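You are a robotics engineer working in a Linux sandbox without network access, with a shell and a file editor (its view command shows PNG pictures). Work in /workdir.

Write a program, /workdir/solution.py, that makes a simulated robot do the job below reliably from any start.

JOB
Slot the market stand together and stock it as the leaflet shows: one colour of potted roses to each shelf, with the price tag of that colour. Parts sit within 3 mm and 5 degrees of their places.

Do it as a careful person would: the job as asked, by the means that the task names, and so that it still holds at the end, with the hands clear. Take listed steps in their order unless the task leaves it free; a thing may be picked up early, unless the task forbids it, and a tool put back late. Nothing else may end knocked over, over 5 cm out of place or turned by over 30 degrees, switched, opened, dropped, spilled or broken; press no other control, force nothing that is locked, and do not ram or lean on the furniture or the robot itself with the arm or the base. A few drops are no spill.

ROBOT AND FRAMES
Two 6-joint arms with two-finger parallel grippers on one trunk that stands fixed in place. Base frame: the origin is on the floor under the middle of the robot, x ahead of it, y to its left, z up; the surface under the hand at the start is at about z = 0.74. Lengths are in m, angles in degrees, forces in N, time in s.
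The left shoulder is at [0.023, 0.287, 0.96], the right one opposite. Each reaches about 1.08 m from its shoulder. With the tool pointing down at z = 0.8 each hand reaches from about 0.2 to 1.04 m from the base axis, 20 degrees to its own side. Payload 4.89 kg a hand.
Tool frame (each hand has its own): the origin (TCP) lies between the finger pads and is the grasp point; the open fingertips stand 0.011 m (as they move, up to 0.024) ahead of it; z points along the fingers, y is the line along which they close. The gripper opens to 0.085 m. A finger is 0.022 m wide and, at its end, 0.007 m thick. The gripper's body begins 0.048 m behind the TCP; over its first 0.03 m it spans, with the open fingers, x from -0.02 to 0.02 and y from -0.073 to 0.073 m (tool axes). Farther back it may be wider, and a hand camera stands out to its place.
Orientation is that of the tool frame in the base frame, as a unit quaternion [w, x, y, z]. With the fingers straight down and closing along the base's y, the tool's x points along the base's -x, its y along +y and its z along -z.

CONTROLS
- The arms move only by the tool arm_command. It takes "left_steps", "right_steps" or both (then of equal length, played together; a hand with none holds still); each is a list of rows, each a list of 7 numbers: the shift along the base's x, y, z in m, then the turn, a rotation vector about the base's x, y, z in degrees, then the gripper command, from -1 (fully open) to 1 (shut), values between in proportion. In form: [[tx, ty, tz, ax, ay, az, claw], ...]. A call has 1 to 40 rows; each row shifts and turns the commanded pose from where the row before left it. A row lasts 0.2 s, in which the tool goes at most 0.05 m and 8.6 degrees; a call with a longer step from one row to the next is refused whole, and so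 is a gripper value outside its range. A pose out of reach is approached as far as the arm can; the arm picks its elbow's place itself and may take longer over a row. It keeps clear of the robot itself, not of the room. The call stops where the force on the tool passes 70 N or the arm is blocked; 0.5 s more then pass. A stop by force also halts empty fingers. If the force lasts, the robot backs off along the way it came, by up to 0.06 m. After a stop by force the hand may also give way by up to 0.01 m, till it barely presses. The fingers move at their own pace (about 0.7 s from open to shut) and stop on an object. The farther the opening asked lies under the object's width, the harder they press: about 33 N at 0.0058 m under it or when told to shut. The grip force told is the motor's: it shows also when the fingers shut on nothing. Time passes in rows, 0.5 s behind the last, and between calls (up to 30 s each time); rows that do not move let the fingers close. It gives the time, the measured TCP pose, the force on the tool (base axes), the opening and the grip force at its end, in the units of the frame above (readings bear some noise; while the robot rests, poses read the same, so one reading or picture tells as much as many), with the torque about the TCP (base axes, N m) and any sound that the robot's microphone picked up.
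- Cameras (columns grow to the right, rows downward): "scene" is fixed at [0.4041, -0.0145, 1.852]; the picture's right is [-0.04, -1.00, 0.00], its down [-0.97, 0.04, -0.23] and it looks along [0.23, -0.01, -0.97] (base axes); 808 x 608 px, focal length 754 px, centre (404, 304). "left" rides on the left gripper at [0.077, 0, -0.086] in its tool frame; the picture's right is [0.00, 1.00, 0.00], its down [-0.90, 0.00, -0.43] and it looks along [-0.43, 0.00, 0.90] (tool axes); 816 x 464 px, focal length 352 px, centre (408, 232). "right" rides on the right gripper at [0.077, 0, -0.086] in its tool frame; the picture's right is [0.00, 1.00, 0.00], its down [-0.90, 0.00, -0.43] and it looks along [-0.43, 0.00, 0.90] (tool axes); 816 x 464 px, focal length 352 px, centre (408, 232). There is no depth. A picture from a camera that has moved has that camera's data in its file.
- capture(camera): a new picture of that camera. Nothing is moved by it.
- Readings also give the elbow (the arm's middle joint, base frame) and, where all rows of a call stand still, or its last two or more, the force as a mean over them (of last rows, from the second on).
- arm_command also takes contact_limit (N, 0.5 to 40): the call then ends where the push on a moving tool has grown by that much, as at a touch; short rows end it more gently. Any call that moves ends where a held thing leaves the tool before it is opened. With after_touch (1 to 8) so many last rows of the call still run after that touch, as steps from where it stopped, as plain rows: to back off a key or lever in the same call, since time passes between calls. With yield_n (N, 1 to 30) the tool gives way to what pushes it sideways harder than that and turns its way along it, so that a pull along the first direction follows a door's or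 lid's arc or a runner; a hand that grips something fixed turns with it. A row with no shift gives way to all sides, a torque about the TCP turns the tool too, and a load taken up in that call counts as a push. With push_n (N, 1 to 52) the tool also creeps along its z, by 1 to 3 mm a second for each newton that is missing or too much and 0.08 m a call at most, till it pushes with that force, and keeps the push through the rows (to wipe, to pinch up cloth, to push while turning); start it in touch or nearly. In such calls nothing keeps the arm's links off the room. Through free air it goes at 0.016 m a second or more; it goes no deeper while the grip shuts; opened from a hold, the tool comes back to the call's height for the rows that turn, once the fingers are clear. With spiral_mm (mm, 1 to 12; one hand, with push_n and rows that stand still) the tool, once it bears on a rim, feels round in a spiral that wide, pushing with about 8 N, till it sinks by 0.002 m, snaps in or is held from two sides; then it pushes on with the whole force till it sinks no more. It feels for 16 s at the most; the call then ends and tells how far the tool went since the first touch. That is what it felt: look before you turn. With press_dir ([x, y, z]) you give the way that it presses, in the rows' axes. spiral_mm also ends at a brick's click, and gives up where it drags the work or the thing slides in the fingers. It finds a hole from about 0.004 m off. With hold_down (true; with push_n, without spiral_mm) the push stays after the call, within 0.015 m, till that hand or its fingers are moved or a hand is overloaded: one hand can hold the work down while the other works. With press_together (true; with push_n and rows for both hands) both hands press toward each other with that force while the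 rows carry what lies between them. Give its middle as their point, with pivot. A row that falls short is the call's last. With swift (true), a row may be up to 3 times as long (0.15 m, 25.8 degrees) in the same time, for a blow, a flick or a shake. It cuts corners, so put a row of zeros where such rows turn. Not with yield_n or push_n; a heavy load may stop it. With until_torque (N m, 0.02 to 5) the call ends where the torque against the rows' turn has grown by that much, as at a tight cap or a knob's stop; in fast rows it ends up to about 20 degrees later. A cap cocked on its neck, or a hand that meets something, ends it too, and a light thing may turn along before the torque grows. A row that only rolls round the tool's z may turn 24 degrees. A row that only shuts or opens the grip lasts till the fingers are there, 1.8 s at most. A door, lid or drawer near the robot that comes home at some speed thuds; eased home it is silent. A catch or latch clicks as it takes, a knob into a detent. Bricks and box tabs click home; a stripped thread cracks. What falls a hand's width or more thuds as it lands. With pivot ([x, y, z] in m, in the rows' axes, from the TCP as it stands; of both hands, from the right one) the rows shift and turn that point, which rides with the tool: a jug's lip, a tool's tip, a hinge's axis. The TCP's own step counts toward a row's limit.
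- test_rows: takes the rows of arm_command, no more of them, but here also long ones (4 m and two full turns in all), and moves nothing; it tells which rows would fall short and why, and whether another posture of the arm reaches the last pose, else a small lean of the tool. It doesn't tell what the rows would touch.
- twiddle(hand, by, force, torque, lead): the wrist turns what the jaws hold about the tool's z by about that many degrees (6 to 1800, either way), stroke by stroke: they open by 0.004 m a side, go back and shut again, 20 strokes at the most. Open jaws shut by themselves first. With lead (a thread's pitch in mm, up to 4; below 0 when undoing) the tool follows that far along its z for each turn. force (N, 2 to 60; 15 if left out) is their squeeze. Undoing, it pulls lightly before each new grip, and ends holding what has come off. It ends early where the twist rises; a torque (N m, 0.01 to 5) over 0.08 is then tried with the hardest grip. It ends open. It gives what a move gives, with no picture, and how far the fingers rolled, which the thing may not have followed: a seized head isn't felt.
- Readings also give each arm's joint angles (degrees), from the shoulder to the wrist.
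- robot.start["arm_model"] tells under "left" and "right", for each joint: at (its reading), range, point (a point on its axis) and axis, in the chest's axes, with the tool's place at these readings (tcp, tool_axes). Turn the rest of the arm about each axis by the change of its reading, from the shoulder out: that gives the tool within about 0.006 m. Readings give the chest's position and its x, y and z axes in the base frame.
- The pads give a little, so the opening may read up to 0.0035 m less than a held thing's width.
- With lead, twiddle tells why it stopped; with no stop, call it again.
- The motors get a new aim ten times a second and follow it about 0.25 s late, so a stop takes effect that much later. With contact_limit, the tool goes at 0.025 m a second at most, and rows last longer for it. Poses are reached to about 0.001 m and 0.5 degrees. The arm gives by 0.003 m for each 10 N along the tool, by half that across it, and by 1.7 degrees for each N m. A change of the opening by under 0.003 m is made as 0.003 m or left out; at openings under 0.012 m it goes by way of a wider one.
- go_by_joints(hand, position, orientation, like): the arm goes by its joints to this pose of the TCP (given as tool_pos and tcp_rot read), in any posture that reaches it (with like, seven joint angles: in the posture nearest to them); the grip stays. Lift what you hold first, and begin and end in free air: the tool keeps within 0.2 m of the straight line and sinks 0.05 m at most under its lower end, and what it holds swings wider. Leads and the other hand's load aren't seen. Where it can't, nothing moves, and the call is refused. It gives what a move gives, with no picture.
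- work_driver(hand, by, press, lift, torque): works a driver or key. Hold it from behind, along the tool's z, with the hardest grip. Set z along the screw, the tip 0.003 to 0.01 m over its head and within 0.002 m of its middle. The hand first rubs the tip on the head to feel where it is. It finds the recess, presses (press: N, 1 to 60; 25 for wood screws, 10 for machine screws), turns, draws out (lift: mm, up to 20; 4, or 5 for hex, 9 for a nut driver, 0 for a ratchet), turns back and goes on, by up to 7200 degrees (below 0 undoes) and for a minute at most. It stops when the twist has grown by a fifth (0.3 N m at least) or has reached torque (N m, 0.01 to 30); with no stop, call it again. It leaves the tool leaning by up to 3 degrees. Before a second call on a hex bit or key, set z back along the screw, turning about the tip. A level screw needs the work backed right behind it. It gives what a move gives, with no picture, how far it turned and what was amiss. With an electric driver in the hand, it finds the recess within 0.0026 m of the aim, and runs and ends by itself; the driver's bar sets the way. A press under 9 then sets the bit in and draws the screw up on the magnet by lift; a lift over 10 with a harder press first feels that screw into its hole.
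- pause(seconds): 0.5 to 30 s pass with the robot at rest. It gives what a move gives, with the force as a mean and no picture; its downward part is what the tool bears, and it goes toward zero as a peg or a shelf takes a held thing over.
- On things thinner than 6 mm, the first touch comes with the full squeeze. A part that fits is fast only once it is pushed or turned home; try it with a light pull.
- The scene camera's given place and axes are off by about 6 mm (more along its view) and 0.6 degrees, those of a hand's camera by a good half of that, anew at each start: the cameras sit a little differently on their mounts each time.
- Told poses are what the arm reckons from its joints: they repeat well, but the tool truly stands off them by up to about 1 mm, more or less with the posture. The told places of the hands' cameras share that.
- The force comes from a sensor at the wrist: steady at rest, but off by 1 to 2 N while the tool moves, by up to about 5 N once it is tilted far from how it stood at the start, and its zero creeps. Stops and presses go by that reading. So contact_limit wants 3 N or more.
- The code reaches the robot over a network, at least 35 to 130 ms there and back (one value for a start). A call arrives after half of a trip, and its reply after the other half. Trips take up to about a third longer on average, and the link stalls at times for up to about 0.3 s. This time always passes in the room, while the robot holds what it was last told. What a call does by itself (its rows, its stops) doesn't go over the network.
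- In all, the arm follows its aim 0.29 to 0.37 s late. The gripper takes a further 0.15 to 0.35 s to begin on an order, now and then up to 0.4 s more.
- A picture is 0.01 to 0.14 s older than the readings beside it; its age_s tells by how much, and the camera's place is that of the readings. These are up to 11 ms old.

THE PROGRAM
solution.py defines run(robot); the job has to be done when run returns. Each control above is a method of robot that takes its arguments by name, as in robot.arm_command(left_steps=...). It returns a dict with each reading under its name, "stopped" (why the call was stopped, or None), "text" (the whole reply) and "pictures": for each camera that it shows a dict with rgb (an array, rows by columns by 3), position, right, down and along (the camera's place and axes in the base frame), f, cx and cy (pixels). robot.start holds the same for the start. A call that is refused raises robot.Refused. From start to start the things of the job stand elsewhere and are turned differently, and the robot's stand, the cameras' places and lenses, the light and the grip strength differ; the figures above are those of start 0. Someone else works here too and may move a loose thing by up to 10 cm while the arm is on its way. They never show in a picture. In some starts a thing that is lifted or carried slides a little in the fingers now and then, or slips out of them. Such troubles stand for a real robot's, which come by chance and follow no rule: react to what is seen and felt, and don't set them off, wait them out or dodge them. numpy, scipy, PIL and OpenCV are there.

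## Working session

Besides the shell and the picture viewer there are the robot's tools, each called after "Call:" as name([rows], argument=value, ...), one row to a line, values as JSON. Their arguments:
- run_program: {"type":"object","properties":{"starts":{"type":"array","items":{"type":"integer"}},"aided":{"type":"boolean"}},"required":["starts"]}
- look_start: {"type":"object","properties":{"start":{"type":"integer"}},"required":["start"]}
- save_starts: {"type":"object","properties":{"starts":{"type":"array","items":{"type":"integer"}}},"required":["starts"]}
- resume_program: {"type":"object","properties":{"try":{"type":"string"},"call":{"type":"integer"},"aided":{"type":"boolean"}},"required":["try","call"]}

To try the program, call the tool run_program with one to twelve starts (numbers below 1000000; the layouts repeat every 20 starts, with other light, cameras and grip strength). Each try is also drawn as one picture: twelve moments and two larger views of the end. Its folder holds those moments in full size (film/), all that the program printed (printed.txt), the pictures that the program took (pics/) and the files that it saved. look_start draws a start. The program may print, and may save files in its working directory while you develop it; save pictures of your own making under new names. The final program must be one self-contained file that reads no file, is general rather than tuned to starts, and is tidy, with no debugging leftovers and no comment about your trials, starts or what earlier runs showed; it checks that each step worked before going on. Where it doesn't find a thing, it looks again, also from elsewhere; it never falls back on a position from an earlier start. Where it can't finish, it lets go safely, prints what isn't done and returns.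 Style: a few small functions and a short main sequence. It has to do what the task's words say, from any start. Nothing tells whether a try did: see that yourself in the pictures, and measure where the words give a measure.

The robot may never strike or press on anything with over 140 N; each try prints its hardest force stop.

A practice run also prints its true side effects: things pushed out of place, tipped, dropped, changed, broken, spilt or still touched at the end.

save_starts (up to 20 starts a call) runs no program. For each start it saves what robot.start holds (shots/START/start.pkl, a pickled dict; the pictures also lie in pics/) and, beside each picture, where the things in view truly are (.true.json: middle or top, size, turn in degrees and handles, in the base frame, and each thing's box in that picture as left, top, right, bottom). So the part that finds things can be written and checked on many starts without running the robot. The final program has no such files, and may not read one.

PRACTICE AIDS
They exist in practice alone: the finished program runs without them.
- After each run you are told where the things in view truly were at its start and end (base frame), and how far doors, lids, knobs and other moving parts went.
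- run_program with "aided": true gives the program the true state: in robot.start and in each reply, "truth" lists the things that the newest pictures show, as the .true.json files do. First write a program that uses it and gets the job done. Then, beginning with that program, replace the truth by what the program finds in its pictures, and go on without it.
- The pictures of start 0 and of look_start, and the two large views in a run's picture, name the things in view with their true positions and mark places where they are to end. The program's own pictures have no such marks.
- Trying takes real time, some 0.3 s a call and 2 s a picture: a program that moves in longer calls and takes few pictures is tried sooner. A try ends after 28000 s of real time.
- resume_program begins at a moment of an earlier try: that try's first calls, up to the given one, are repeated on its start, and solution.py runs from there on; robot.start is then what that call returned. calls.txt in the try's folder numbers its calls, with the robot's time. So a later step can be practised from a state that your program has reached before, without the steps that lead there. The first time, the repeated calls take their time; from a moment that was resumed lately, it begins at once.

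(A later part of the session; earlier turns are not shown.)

View /workdir/dev/sheet_scene_0.png

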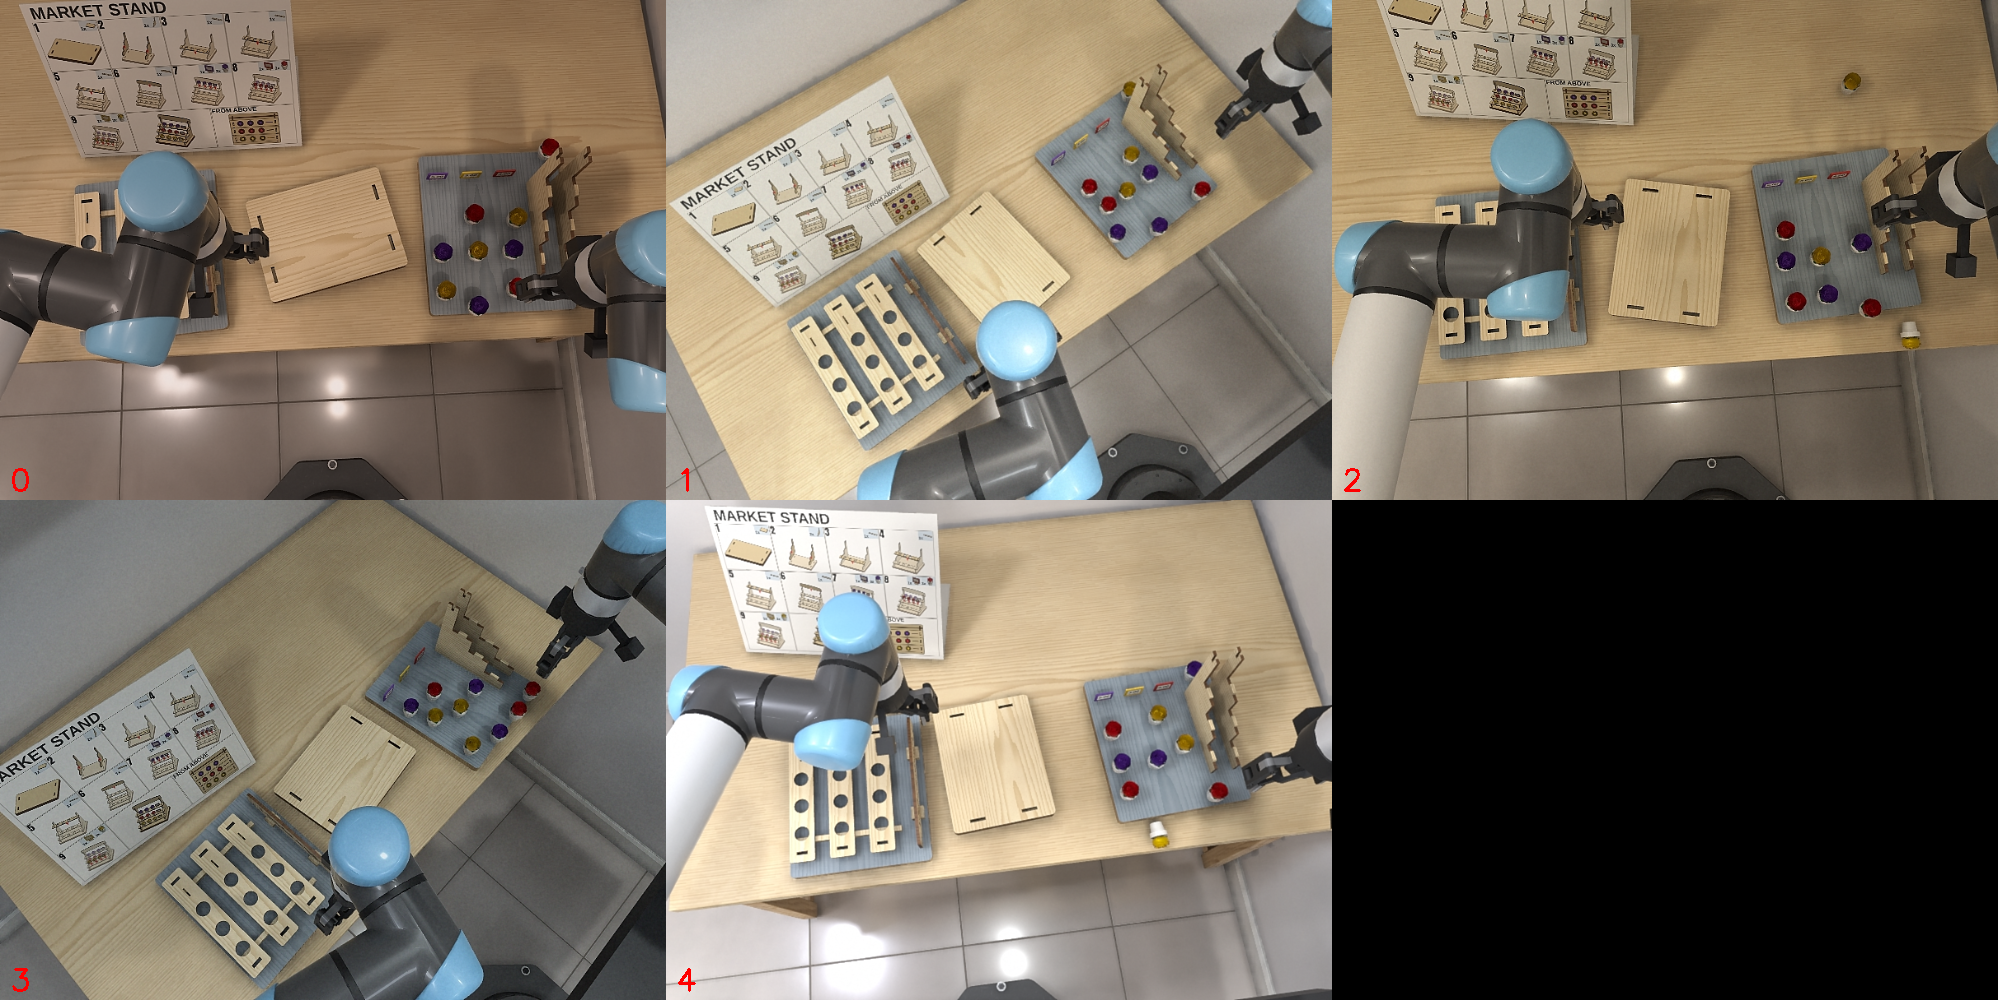

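View /workdir/dev/sheet_scene_1.png

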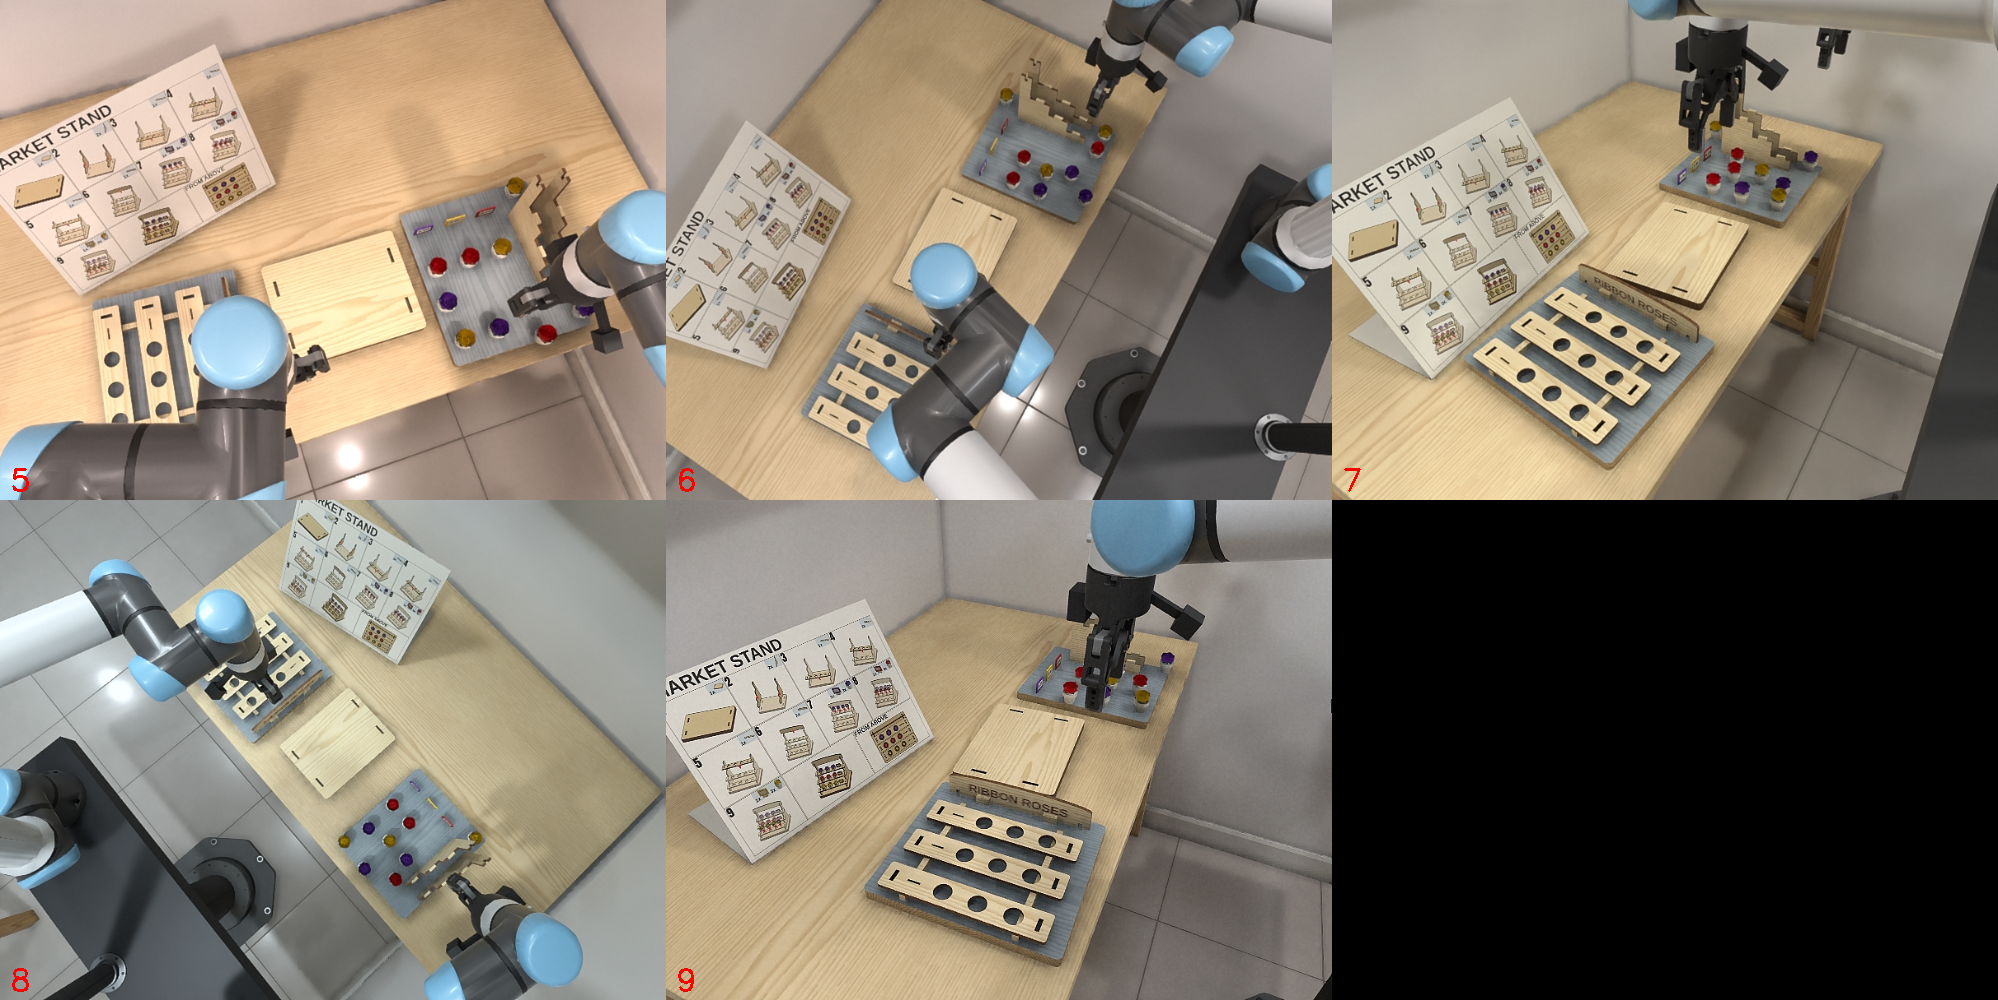

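View /workdir/dev/sheet_scene_2.png

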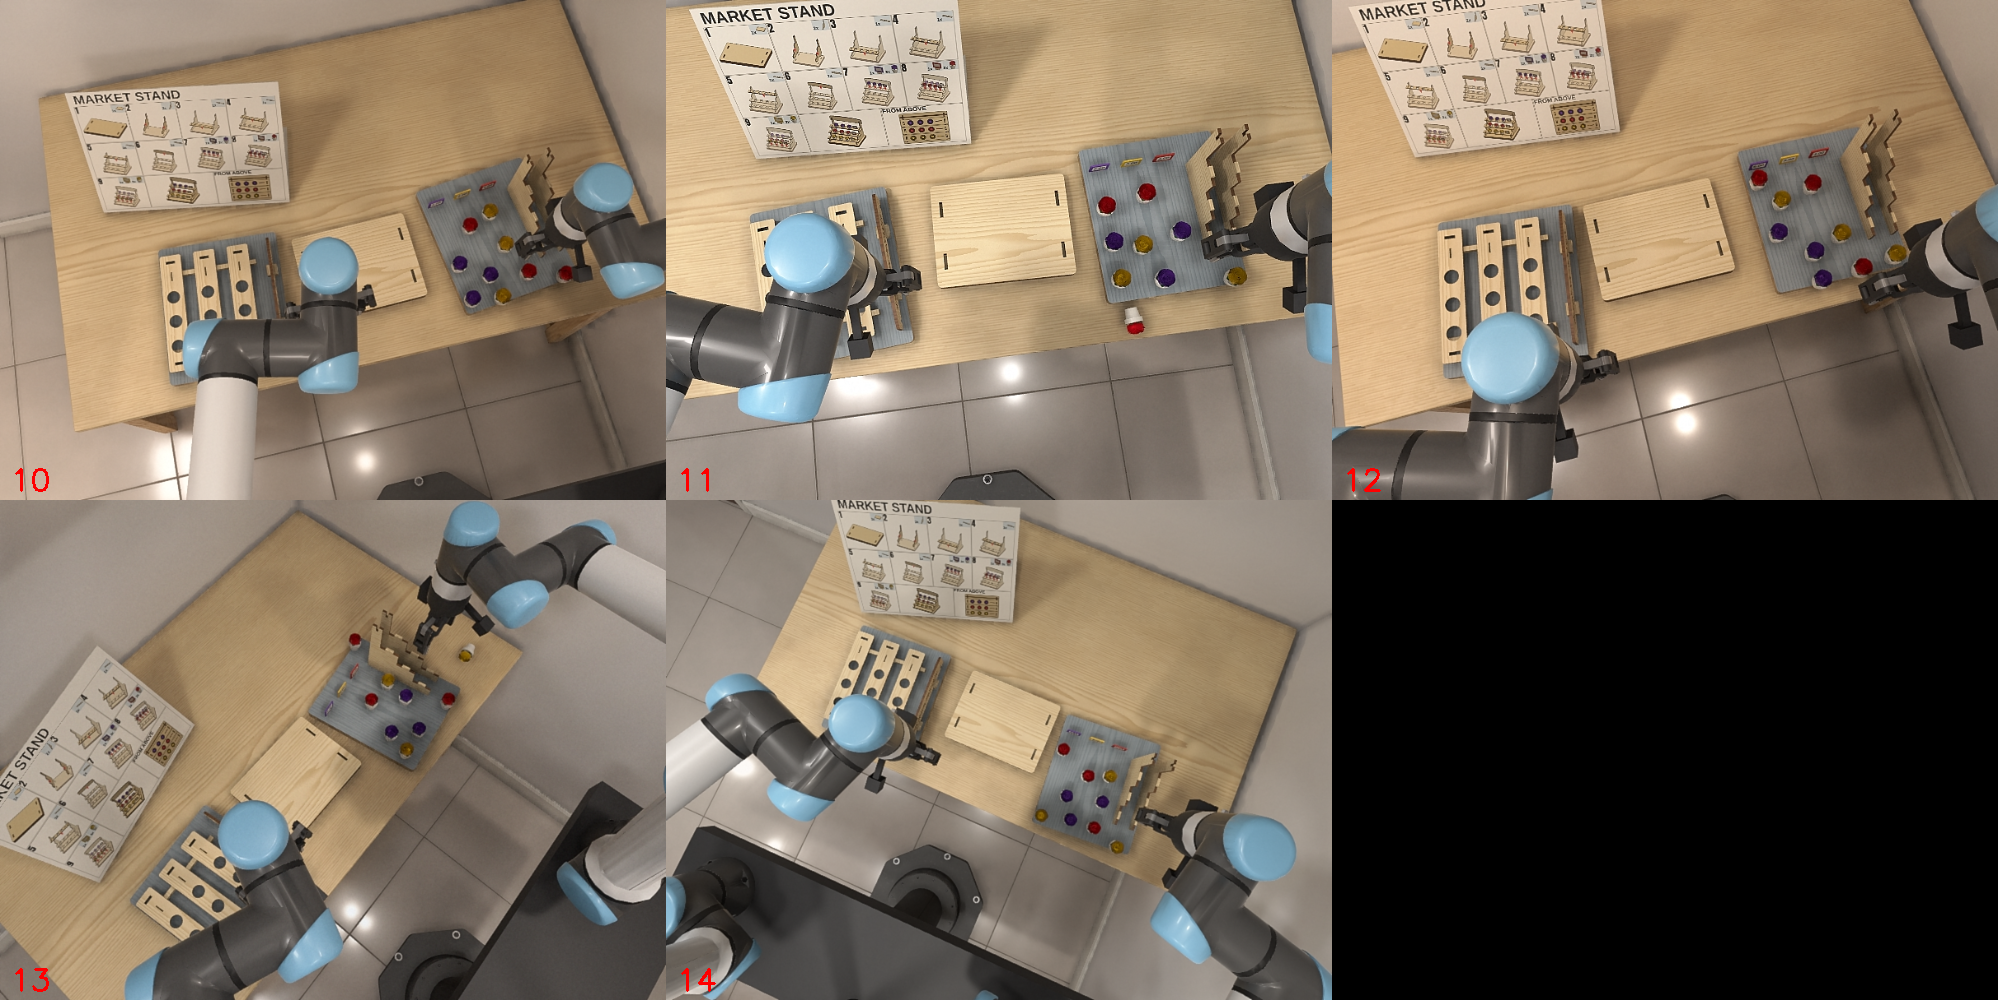

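View /workdir/dev/sheet_scene_3.png

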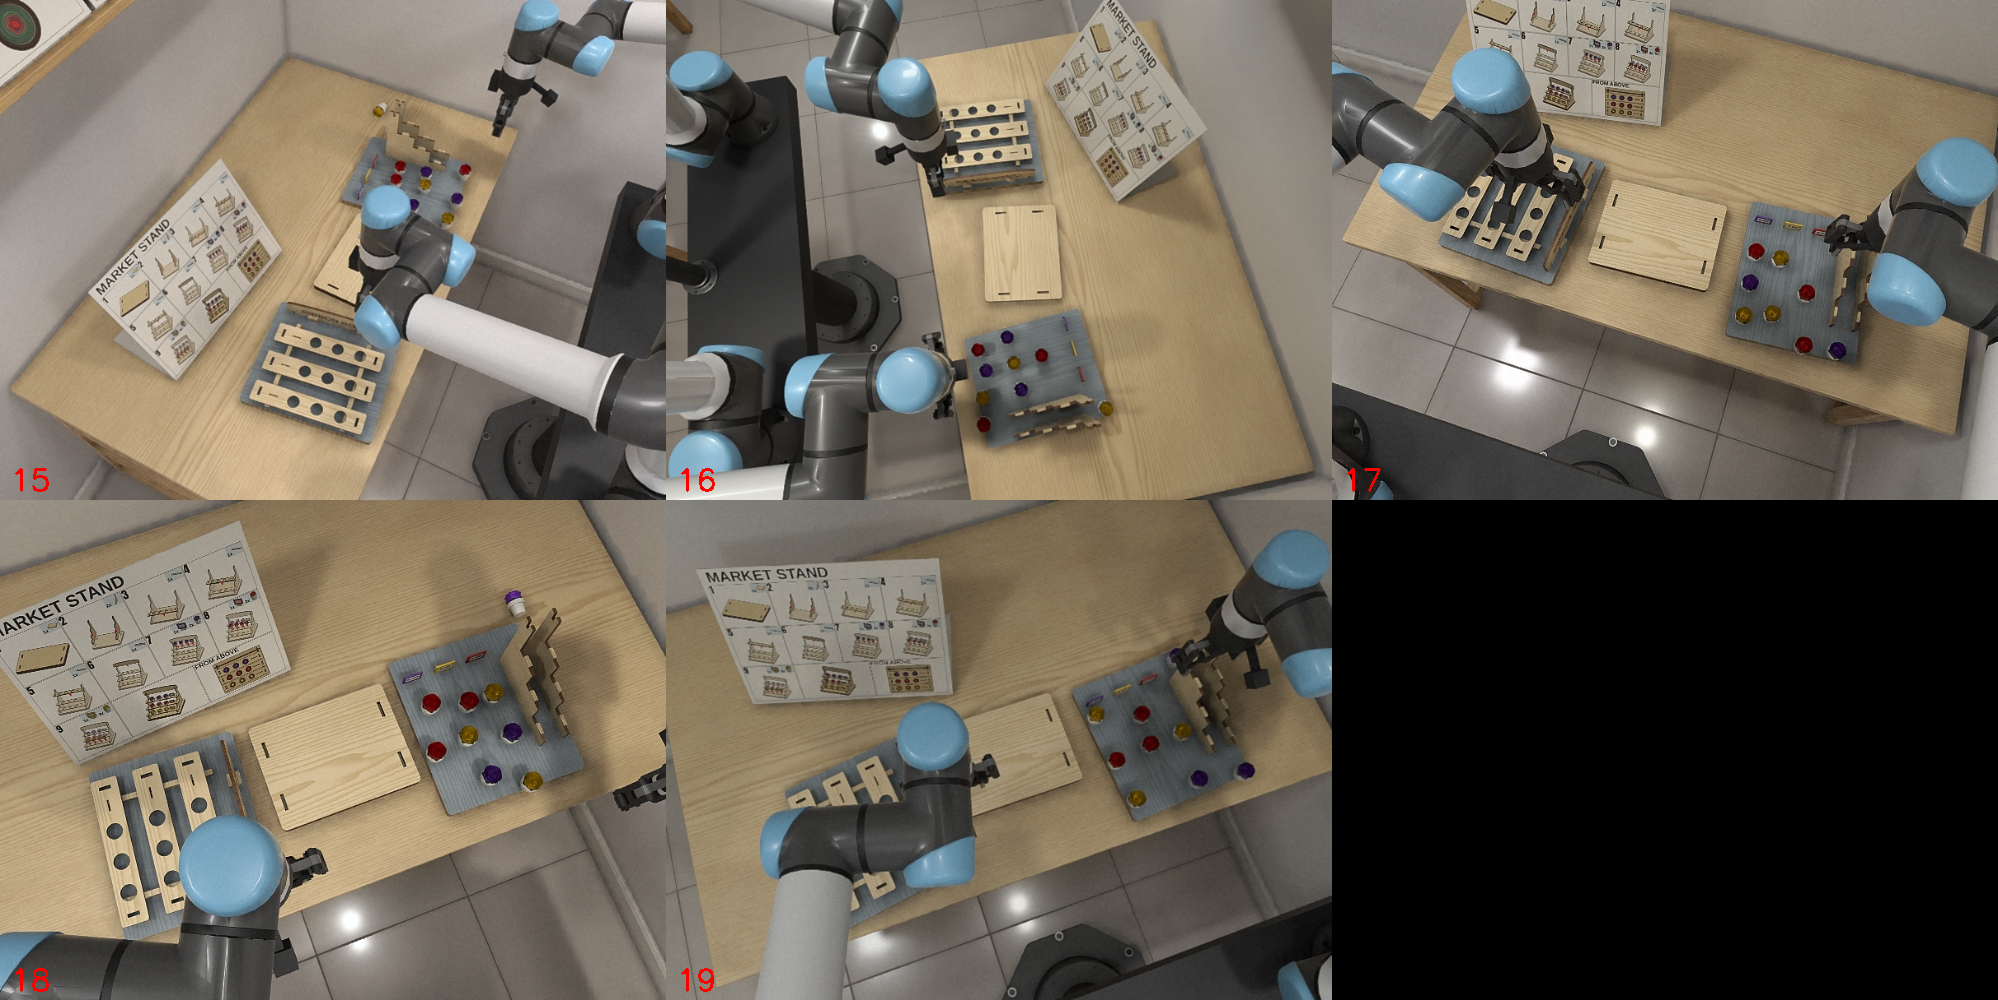

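```bash
cd /workdir; cat > dev/util.py <<'E'
import json, pickle, numpy as np, cv2
def load(path):
    path=path.replace('.png','')
    c=json.load(open(path+'.json'))
    c={k:(np.array(v) if isinstance(v,list) else v) for k,v in c.items()}
    c['rgb']=cv2.imread(path+'.png')[:,:,::-1].copy()
    return c
def ray(c,u,v):
    return c['along']+c['right']*(u-c['cx'])/c['f']+c['down']*(v-c['cy'])/c['f']
def onz(c,u,v,z):
    d=ray(c,u,v); return c['position']+d*(z-c['position'][2])/d[2]
def proj(c,P):
    d=np.asarray(P,float)-c['position']; w=d@c['along']
    return np.stack([c['cx']+c['f']*(d@c['right'])/w, c['cy']+c['f']*(d@c['down'])/w],-1)
def ortho(c,o,ex,ey,xr,yr,res):
    xs=np.arange(xr[0],xr[1],res); ys=np.arange(yr[1],yr[0],-res)
    P=np.asarray(o)+xs[None,:,None]*np.asarray(ex)+ys[:,None,None]*np.asarray(ey)
    uv=proj(c,P).astype(np.float32)-0.5
    return cv2.remap(c['rgb'],uv[...,0],uv[...,1],cv2.INTER_CUBIC)
def save(p,im): cv2.imwrite(p,im[:,:,::-1] if im.ndim==3 else im)
E
python3 - <<'E'
import sys; sys.path.insert(0,'/workdir/dev')
from util import *
c=load('/workdir/shots/0/pics/000_scene')
print(onz(c,105,191,.74),onz(c,366,178,.74))
for z in (0.85,0.9,0.95): print(onz(c,23,5,z),onz(c,352,-15,z))
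c=load('/workdir/shots/0/pics/000_left')
print(onz(c,326,343,.74),onz(c,630,342,.74))
print(onz(c,463,98,.80),onz(c,468,327,.80))
E
```

```text
[0.87173934 0.43503394 0.74      ] [0.87526402 0.0245084  0.74      ]
[1.13090005 0.5281311  0.85      ] [1.14318288 0.03151804 0.85      ]
[1.09463258 0.5010537  0.9       ] [1.1063025  0.02922173 0.9       ]
[1.05836511 0.4739763  0.95      ] [1.06942212 0.02692542 0.95      ]
[0.86919625 0.01804502 0.74      ] [0.8669271  0.44484758 0.74      ]
[0.54122655 0.17954817 0.8       ] [0.78893305 0.2023453  0.8       ]
```

```bash
cd /workdir; cat > dev/explib.py <<'E'
import numpy as np, time
from scipy.spatial.transform import Rotation as Rot
DOWN=np.array([[-1.,0,0],[0,1,0],[0,0,-1]])
def Rz(d): return Rot.from_euler('z',d,degrees=True).as_matrix()
def Ry(d): return Rot.from_euler('y',d,degrees=True).as_matrix()
def Rx(d): return Rot.from_euler('x',d,degrees=True).as_matrix()
class Arm:
    def __init__(s,robot,side):
        s.r=robot; s.side=side; s.claw=-1; s.read(robot.start)
    def read(s,rep):
        s.rep=rep
        s.p=np.array(rep[s.side+'_tool_pos']); q=rep[s.side+'_tcp_rot']
        s.R=Rot.from_quat([q[1],q[2],q[3],q[0]]).as_matrix()
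        s.f=np.array(rep[s.side+'_ft_force']); s.gap=rep[s.side+'_finger_gap']
    def go(s,p,R=None,step=0.04,claw=None,**kw):
        if claw is not None: s.claw=claw
        R=s.R if R is None else R
        d=np.array(p)-s.p; w=Rot.from_matrix(R@s.R.T).as_rotvec(degrees=True)
        n=int(max(1,np.ceil(np.linalg.norm(d)/step),np.ceil(np.linalg.norm(w)/8)))
        rows=[list(map(float,[*(d/n),*(w/n),s.claw]))]*n
        rep=s.r.arm_command(**{s.side+'_steps':rows},**kw); s.read(rep)
        if rep['stopped']: print('stopped',rep['stopped'])
        return rep
    def look(s,target,dist,R):
        along=R@np.array([-0.431,0,0.902]); cam=np.array(target)-dist*along
        s.go(cam-R@np.array([0.077,0,-0.086]),R)
        return s.r.capture(camera=s.side)
E
cat dev/explib.py > solution.py; cat >> solution.py <<'E'
def run(robot):
    L=Arm(robot,'left'); R=Arm(robot,'right')
    t=time.time()
    rep=L.go(L.p+[0,0,0.05]); print(rep['text'], list(rep.keys()), list(rep['pictures'].keys()), time.time()-t)
    R.go([0.45,-0.5,1.1])
    rep=L.look([0.98,0.23,0.85],0.36,Ry(-20)@DOWN); print(rep['text'],time.time()-t)
    for y in (0.11,0.23,0.35):
        for (x,z) in ((0.93,0.80),(1.0,0.87)):
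            L.look([x,y,z],0.185,Ry(-20)@DOWN)
    L.go([0.65,0.3,1.05],DOWN)
    L.look([0.66,0.33,0.776],0.25,Ry(20)@DOWN)
    L.look([0.66,0.33,0.776],0.22,Rz(-90)@DOWN)
    L.look([0.665,0.2,0.79],0.22,Rz(-90)@Ry(-25)@DOWN)
    L.look([0.69,-0.016,0.758],0.25,Ry(20)@DOWN)
    L.go([0.5,0.45,1.1],DOWN)
    R.go([0.6,-0.3,1.1])
    R.look([0.66,-0.33,0.76],0.35,Ry(20)@DOWN)
    R.look([0.786,-0.288,0.77],0.18,Ry(-15)@DOWN)
    R.go([0.6,-0.2,1.1],DOWN)
    R.look([0.68,-0.396,0.84],0.30,Rz(-90)@Ry(-25)@DOWN)
    R.go([0.6,-0.2,1.1],DOWN)
    R.look([0.57,-0.28,0.78],0.17,Ry(-25)@DOWN)
    print(R.rep['text'],time.time()-t)
    print(robot.start.get('truth'))
E
```

```text
(no output)
```

Call:
run_program(starts=[0], aided=true)

```text
start 0: the program ran to its end; ended at 50 s after 37 calls; force stops 0; side effects: none; picture: runs/003_start0/film.png
truly, at the start (base frame, m): stand foot middle [0.692, -0.016, 0.749], turned -77.0 degrees; stepped side middle [0.682, -0.396, 0.837], turned -90.0 degrees; stepped side middle [0.681, -0.441, 0.837], turned -90.0 degrees; stand shelf middle [0.658, 0.406, 0.773], turned 5.0 degrees; potted rose middle [0.637, -0.282, 0.782], turned -90.0 degrees; potted rose middle [0.569, -0.22, 0.782], turned -90.0 degrees; potted rose middle [0.695, -0.359, 0.782], turned -25.0 degrees; price tag middle [0.786, -0.288, 0.767], turned -90.0 degrees; stand shelf middle [0.664, 0.334, 0.773], turned 5.0 degrees; potted rose middle [0.569, -0.344, 0.782], turned -90.0 degrees; potted rose middle [0.823, -0.432, 0.782], turned -74.0 degrees; potted rose middle [0.705, -0.283, 0.782], turned -90.0 degrees; price tag middle [0.786, -0.35, 0.767], turned -90.0 degrees; stand shelf middle [0.67, 0.261, 0.773], turned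 5.0 degrees; potted rose middle [0.637, -0.22, 0.782], turned -90.0 degrees; potted rose middle [0.54, -0.273, 0.782], turned 35.0 degrees
truly, at the end (base frame, m): stand foot middle [0.692, -0.016, 0.749], turned -77.0 degrees; stepped side middle [0.682, -0.396, 0.837], turned -90.0 degrees; stepped side middle [0.681, -0.441, 0.837], turned -90.0 degrees; stand shelf middle [0.658, 0.406, 0.773], turned 5.0 degrees; potted rose middle [0.637, -0.282, 0.782], turned -90.0 degrees; potted rose middle [0.569, -0.22, 0.782], turned -90.0 degrees; potted rose middle [0.695, -0.359, 0.782], turned -25.0 degrees; price tag middle [0.786, -0.288, 0.767], turned -90.0 degrees; stand shelf middle [0.664, 0.334, 0.773], turned 5.0 degrees; potted rose middle [0.569, -0.344, 0.782], turned -90.0 degrees; potted rose middle [0.823, -0.432, 0.782], turned -74.0 degrees; potted rose middle [0.705, -0.283, 0.782], turned -90.0 degrees; price tag middle [0.786, -0.35, 0.767], turned -90.0 degrees; stand shelf middle [0.67, 0.261, 0.773], turned 5.0 degrees; potted rose middle [0.637, -0.22, 0.782], turned -90.0 degrees; potted rose middle [0.54, -0.273, 0.782], turned 35.0 degrees
108, 1.369]
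right joints allow a turn about the tool's z of: [170.0, -170.0]
chest position: [0.0002, 0.0001, 0.9599]
chest axes: [[1.0, 0.0, 0.0], [0.0, 1.0, 0.0], [0.0, 0.0, 1.0]] 112.22156763076782
[{'name': 'stand foot', 'centre': [0.692, -0.016, 0.749], 'size': [0.256, 0.196, 0.018], 'yaw': -77.0, 'tilt': 0, 'foot_top_z': [0.74, 0.758]}, {'name': 'stepped side', 'centre': [0.682, -0.396, 0.837], 'size': [0.006, 0.176, 0.182], 'yaw': -90.0, 'tilt': 0, 'foot_top_z': [0.746, 0.928]}, {'name': 'stepped side', 'centre': [0.681, -0.441, 0.837], 'size': [0.006, 0.176, 0.182], 'yaw': -90.0, 'tilt': 0, 'foot_top_z': [0.746, 0.928]}, {'name': 'stand shelf', 'centre': [0.658, 0.406, 0.773], 'size': [0.252, 0.045, 0.006], 'yaw': 5.0, 'tilt': 0, 'foot_top_z': [0.77, 0.776]}, {'name': 'potted rose', 'centre': [0.637, -0.282, 0.782], 'size': [0.032, 0.032, 0.048], 'yaw': -90.0, 'tilt': 0, 'foot_top_z': [0.758, 0.806]}, {'name': 'potted rose', 'centre': [0.569, -0.22, 0.782], 'size': [0.032, 0.032, 0.048], 'yaw': -90.0, 'tilt': 0, 'foot_top_z': [0.758, 0.806]}, {'name': 'potted rose', 'centre': [0.695, -0.359, 0.782], 'size': [0.032, 0.032, 0.048], 'yaw': -25.0, 'tilt': 0, 'foot_top_z': [0.758, 0.806]}, {'name': 'price tag', 'centre': [0.786, -0.288, 0.767], 'size': [0.036, 0.003, 0.038], 'yaw': -90.0, 'tilt': 0, 'foot_top_z': [0.748, 0.786]}, {'name': 'stand shelf', 'centre': [0.664, 0.334, 0.773], 'size': [0.252, 0.045, 0.006], 'yaw': 5.0, 'tilt': 0, 'foot_top_z': [0.77, 0.776]}, {'name': 'potted rose', 'centre': [0.569, -0.344, 0.782], 'size': [0.032, 0.032, 0.048], 'yaw': -90.0, 'tilt': 0, 'foot_top_z': [0.758, 0.806]}, {'name': 'potted rose', 'centre': [0.823, -0.432, 0.782], 'size': [0.032, 0.032, 0.048], 'yaw': -74.0, 'tilt': 0, 'foot_top_z': [0.758, 0.806]}, {'name': 'potted rose', 'centre':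 [0.705, -0.283, 0.782], 'size': [0.032, 0.032, 0.048], 'yaw': -90.0, 'tilt': 0, 'foot_top_z': [0.758, 0.806]}, {'name': 'price tag', 'centre': [0.786, -0.35, 0.767], 'size': [0.036, 0.003, 0.038], 'yaw': -90.0, 'tilt': 0, 'foot_top_z': [0.748, 0.786]}, {'name': 'stand shelf', 'centre': [0.67, 0.261, 0.773], 'size': [0.252, 0.045, 0.006], 'yaw': 5.0, 'tilt': 0, 'foot_top_z': [0.77, 0.776]}, {'name': 'potted rose', 'centre': [0.637, -0.22, 0.782], 'size': [0.032, 0.032, 0.048], 'yaw': -90.0, 'tilt': 0, 'foot_top_z': [0.758, 0.806]}, {'name': 'potted rose', 'centre': [0.54, -0.273, 0.782], 'size': [0.032, 0.032, 0.048], 'yaw': 35.0, 'tilt': 0, 'foot_top_z': [0.758, 0.806]}]
```

```bash
cd /workdir/runs/003_start0; head -c 3500 printed.txt; ls . pics; head -20 calls.txt
```

```text
clock: 1.1
left_tool_pos: [0.5931, 0.1323, 1.0843]
left_tcp_rot: [0.001, -0.001, 1.0, 0.0]
left_ft_force: [0.3, -0.1, -1.0]
left_moment: [0.04, 0.05, -0.01]
left_finger_gap: 0.0851
left_finger_force: 0.1
left_joint angles: [15.6, 13.8, 0.0, 83.1, 96.9, 90.0, 15.6]
left_elbow: [0.156, 0.3861, 1.373]
right_tool_pos: [0.5268, -0.3412, 0.9916]
right_tcp_rot: [0.0, 0.0, 1.0, 0.0]
right_ft_force: [0.2, 0.2, 0.2]
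right_moment: [-0.03, 0.03, -0.01]
right_finger_gap: 0.0851
right_finger_force: 0.1
right_joint angles: [-6.9, -1.0, 0.0, 113.8, 112.8, 90.0, -6.9]
right_elbow: [0.0531, -0.4119, 1.3849]
left joints allow a turn about the tool's z of: [190.0, -160.0]
chest position: [0.0002, 0.0001, 0.9599]
chest axes: [[1.0, 0.0, 0.0], [0.0, 1.0, 0.0], [0.0, 0.0, 1.0]] ['stopped', 'text', 'clock', 'left_tool_pos', 'left_tcp_rot', 'left_ft_force', 'left_moment', 'left_finger_gap', 'left_finger_force', 'left_joint angles', 'left_elbow', 'right_tool_pos', 'right_tcp_rot', 'right_ft_force', 'right_moment', 'right_finger_gap', 'right_finger_force', 'right_joint angles', 'right_elbow', "left joints allow a turn about the tool's z of", 'chest position', 'chest axes', 'truth', 'pictures'] [] 2.400611639022827
taken 12.593444585800171
clock: 49.4
left_tool_pos: [0.4994, 0.45, 1.0984]
left_tcp_rot: [0.001, 0.001, 1.0, 0.003]
left_ft_force: [0.1, 0.1, -0.4]
left_moment: [-0.01, 0.03, -0.02]
left_finger_gap: 0.0851
left_finger_force: 0.1
left_joint angles: [-21.5, -9.6, 0.0, 105.2, 95.8, 90.2, -21.6]
left_elbow: [-0.003, 0.388, 1.379]
right_tool_pos: [0.5446, -0.2801, 0.8429]
right_tcp_rot: [0.215, 0.001, 0.977, 0.001]
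right_ft_force: [0.4, -0.3, 0.2]
right_moment: [0.0, 0.1, -0.01]
right_finger_gap: 0.0851
right_finger_force: 0.1
right_joint angles: [0.8, 15.7, 0.0, 137.1, 177.6, 90.3, 0.8]
right_elbow: [0.175, -0.4108, 1.369]
right joints allow a turn about the tool's z of: [170.0, -170.0]
chest position: [0.0002, 0.0001, 0.9599]
chest axes: [[1.0, 0.0, 0.0], [0.0, 1.0, 0.0], [0.0, 0.0, 1.0]] 112.22156763076782
[{'name': 'stand foot', 'centre': [0.692, -0.016, 0.749], 'size': [0.256, 0.196, 0.018], 'yaw': -77.0, 'tilt': 0, 'foot_top_z': [0.74, 0.758]}, {'name': 'stepped side', 'centre': [0.682, -0.396, 0.837], 'size': [0.006, 0.176, 0.182], 'yaw': -90.0, 'tilt': 0, 'foot_top_z': [0.746, 0.928]}, {'name': 'stepped side', 'centre': [0.681, -0.441, 0.837], 'size': [0.006, 0.176, 0.182], 'yaw': -90.0, 'tilt': 0, 'foot_top_z': [0.746, 0.928]}, {'name': 'stand shelf', 'centre': [0.658, 0.406, 0.773], 'size': [0.252, 0.045, 0.006], 'yaw': 5.0, 'tilt': 0, 'foot_top_z': [0.77, 0.776]}, {'name': 'potted rose', 'centre': [0.637, -0.282, 0.782], 'size': [0.032, 0.032, 0.048], 'yaw': -90.0, 'tilt': 0, 'foot_top_z': [0.758, 0.806]}, {'name': 'potted rose', 'centre': [0.569, -0.22, 0.782], 'size': [0.032, 0.032, 0.048], 'yaw': -90.0, 'tilt': 0, 'foot_top_z': [0.758, 0.806]}, {'name': 'potted rose', 'centre': [0.695, -0.359, 0.782], 'size': [0.032, 0.032, 0.048], 'yaw': -25.0, 'tilt': 0, 'foot_top_z': [0.758, 0.806]}, {'name': 'price tag', 'centre': [0.786, -0.288, 0.767], 'size': [0.036, 0.003, 0.038], 'yaw': -90.0, 'tilt': 0, 'foot_top_z': [0.748, 0.786]}, {'name': 'stand shelf', 'centre': [0.664, 0.334, 0.773], 'size': [0.252, 0.045, 0.006], 'yaw': 5.0, 'tilt': 0, 'foot_top_z': [0.77, 0.776]}, {'name': 'potted rose', 'centre': [0.569, -0.344, 0.782], 'size': [0.032, 0.032, 0.048], 'yaw': -90.0, 'tilt':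 0, 'foot_top_z': [0.758, 0.806]}, {'name': 'potted rose', 'centre': [0..:
calls.txt
film
film.png
pics
printed.txt
solution.py

pics:
000_left.json
000_left.png
000_right.json
000_right.png
000_scene.json
000_scene.png
005_left.json
005_left.png
007_left.json
007_left.png
010_left.json
010_left.png
012_left.json
012_left.png
014_left.json
014_left.png
016_left.json
016_left.png
019_left.json
019_left.png
022_left.json
022_left.png
025_left.json
025_left.png
027_left.json
027_left.png
029_left.json
029_left.png
034_right.json
034_right.png
037_right.json
037_right.png
041_right.json
041_right.png
045_right.json
045_right.png
1 1.1 s arm_command
2 3.0 s arm_command
3 5.1 s arm_command
4 5.1 s capture
5 7.9 s arm_command
6 8.0 s capture
7 10.1 s arm_command
8 10.2 s capture
9 11.7 s arm_command
10 11.7 s capture
11 13.0 s arm_command
12 13.1 s capture
13 14.6 s arm_command
14 14.6 s capture
15 15.9 s arm_command
16 16.0 s capture
17 18.5 s arm_command
18 20.0 s arm_command
19 20.0 s capture
20 23.2 s arm_command
```

View /workdir/runs/003_start0/pics/005_left.png

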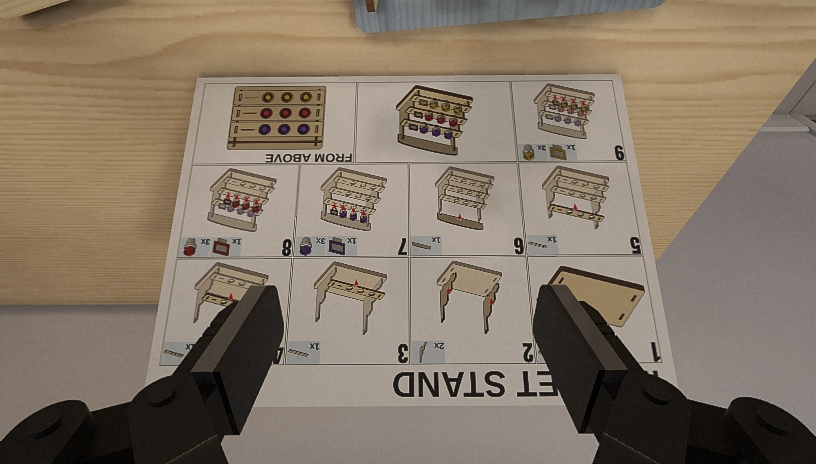

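```bash
cd /workdir/runs/003_start0/pics; python3 - <<'E'
import cv2, numpy as np
ims=[cv2.imread(f'{n}_left.png')[0:330,100:716] for n in ['019','014','010','016','012','007']]
cv2.imwrite('/workdir/dev/v.png',cv2.resize(np.vstack([np.hstack(ims[:3]),np.hstack(ims[3:])]),None,fx=1.08,fy=1.08,interpolation=cv2.INTER_CUBIC))
E
```

```text
(no output)
```

View /workdir/dev/v.png

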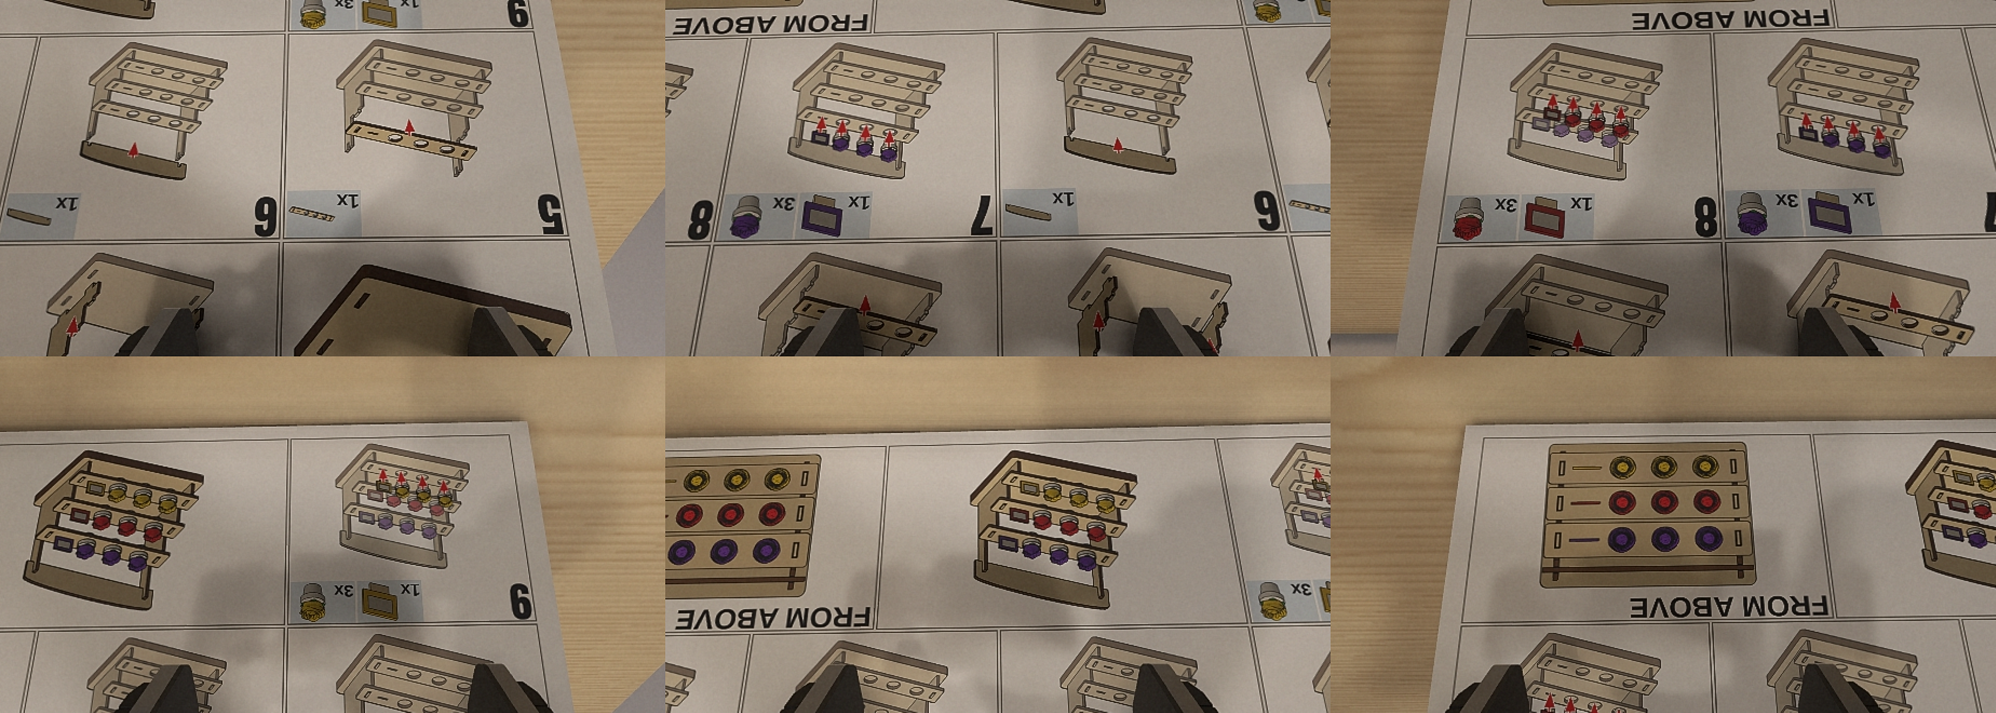

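```bash
cd /workdir/runs/003_start0/pics; python3 - <<'E'
import cv2, numpy as np
ims=[cv2.imread(f'{n}_left.png') for n in ['022','025','027','029']]
cv2.imwrite('/workdir/dev/v.png',np.vstack([np.hstack(ims[:2]),np.hstack(ims[2:])]))
ims=[cv2.imread(f'{n}_right.png') for n in ['034','037','041','045']]
cv2.imwrite('/workdir/dev/v2.png',np.vstack([np.hstack(ims[:2]),np.hstack(ims[2:])]))
E
```

```text
(no output)
```

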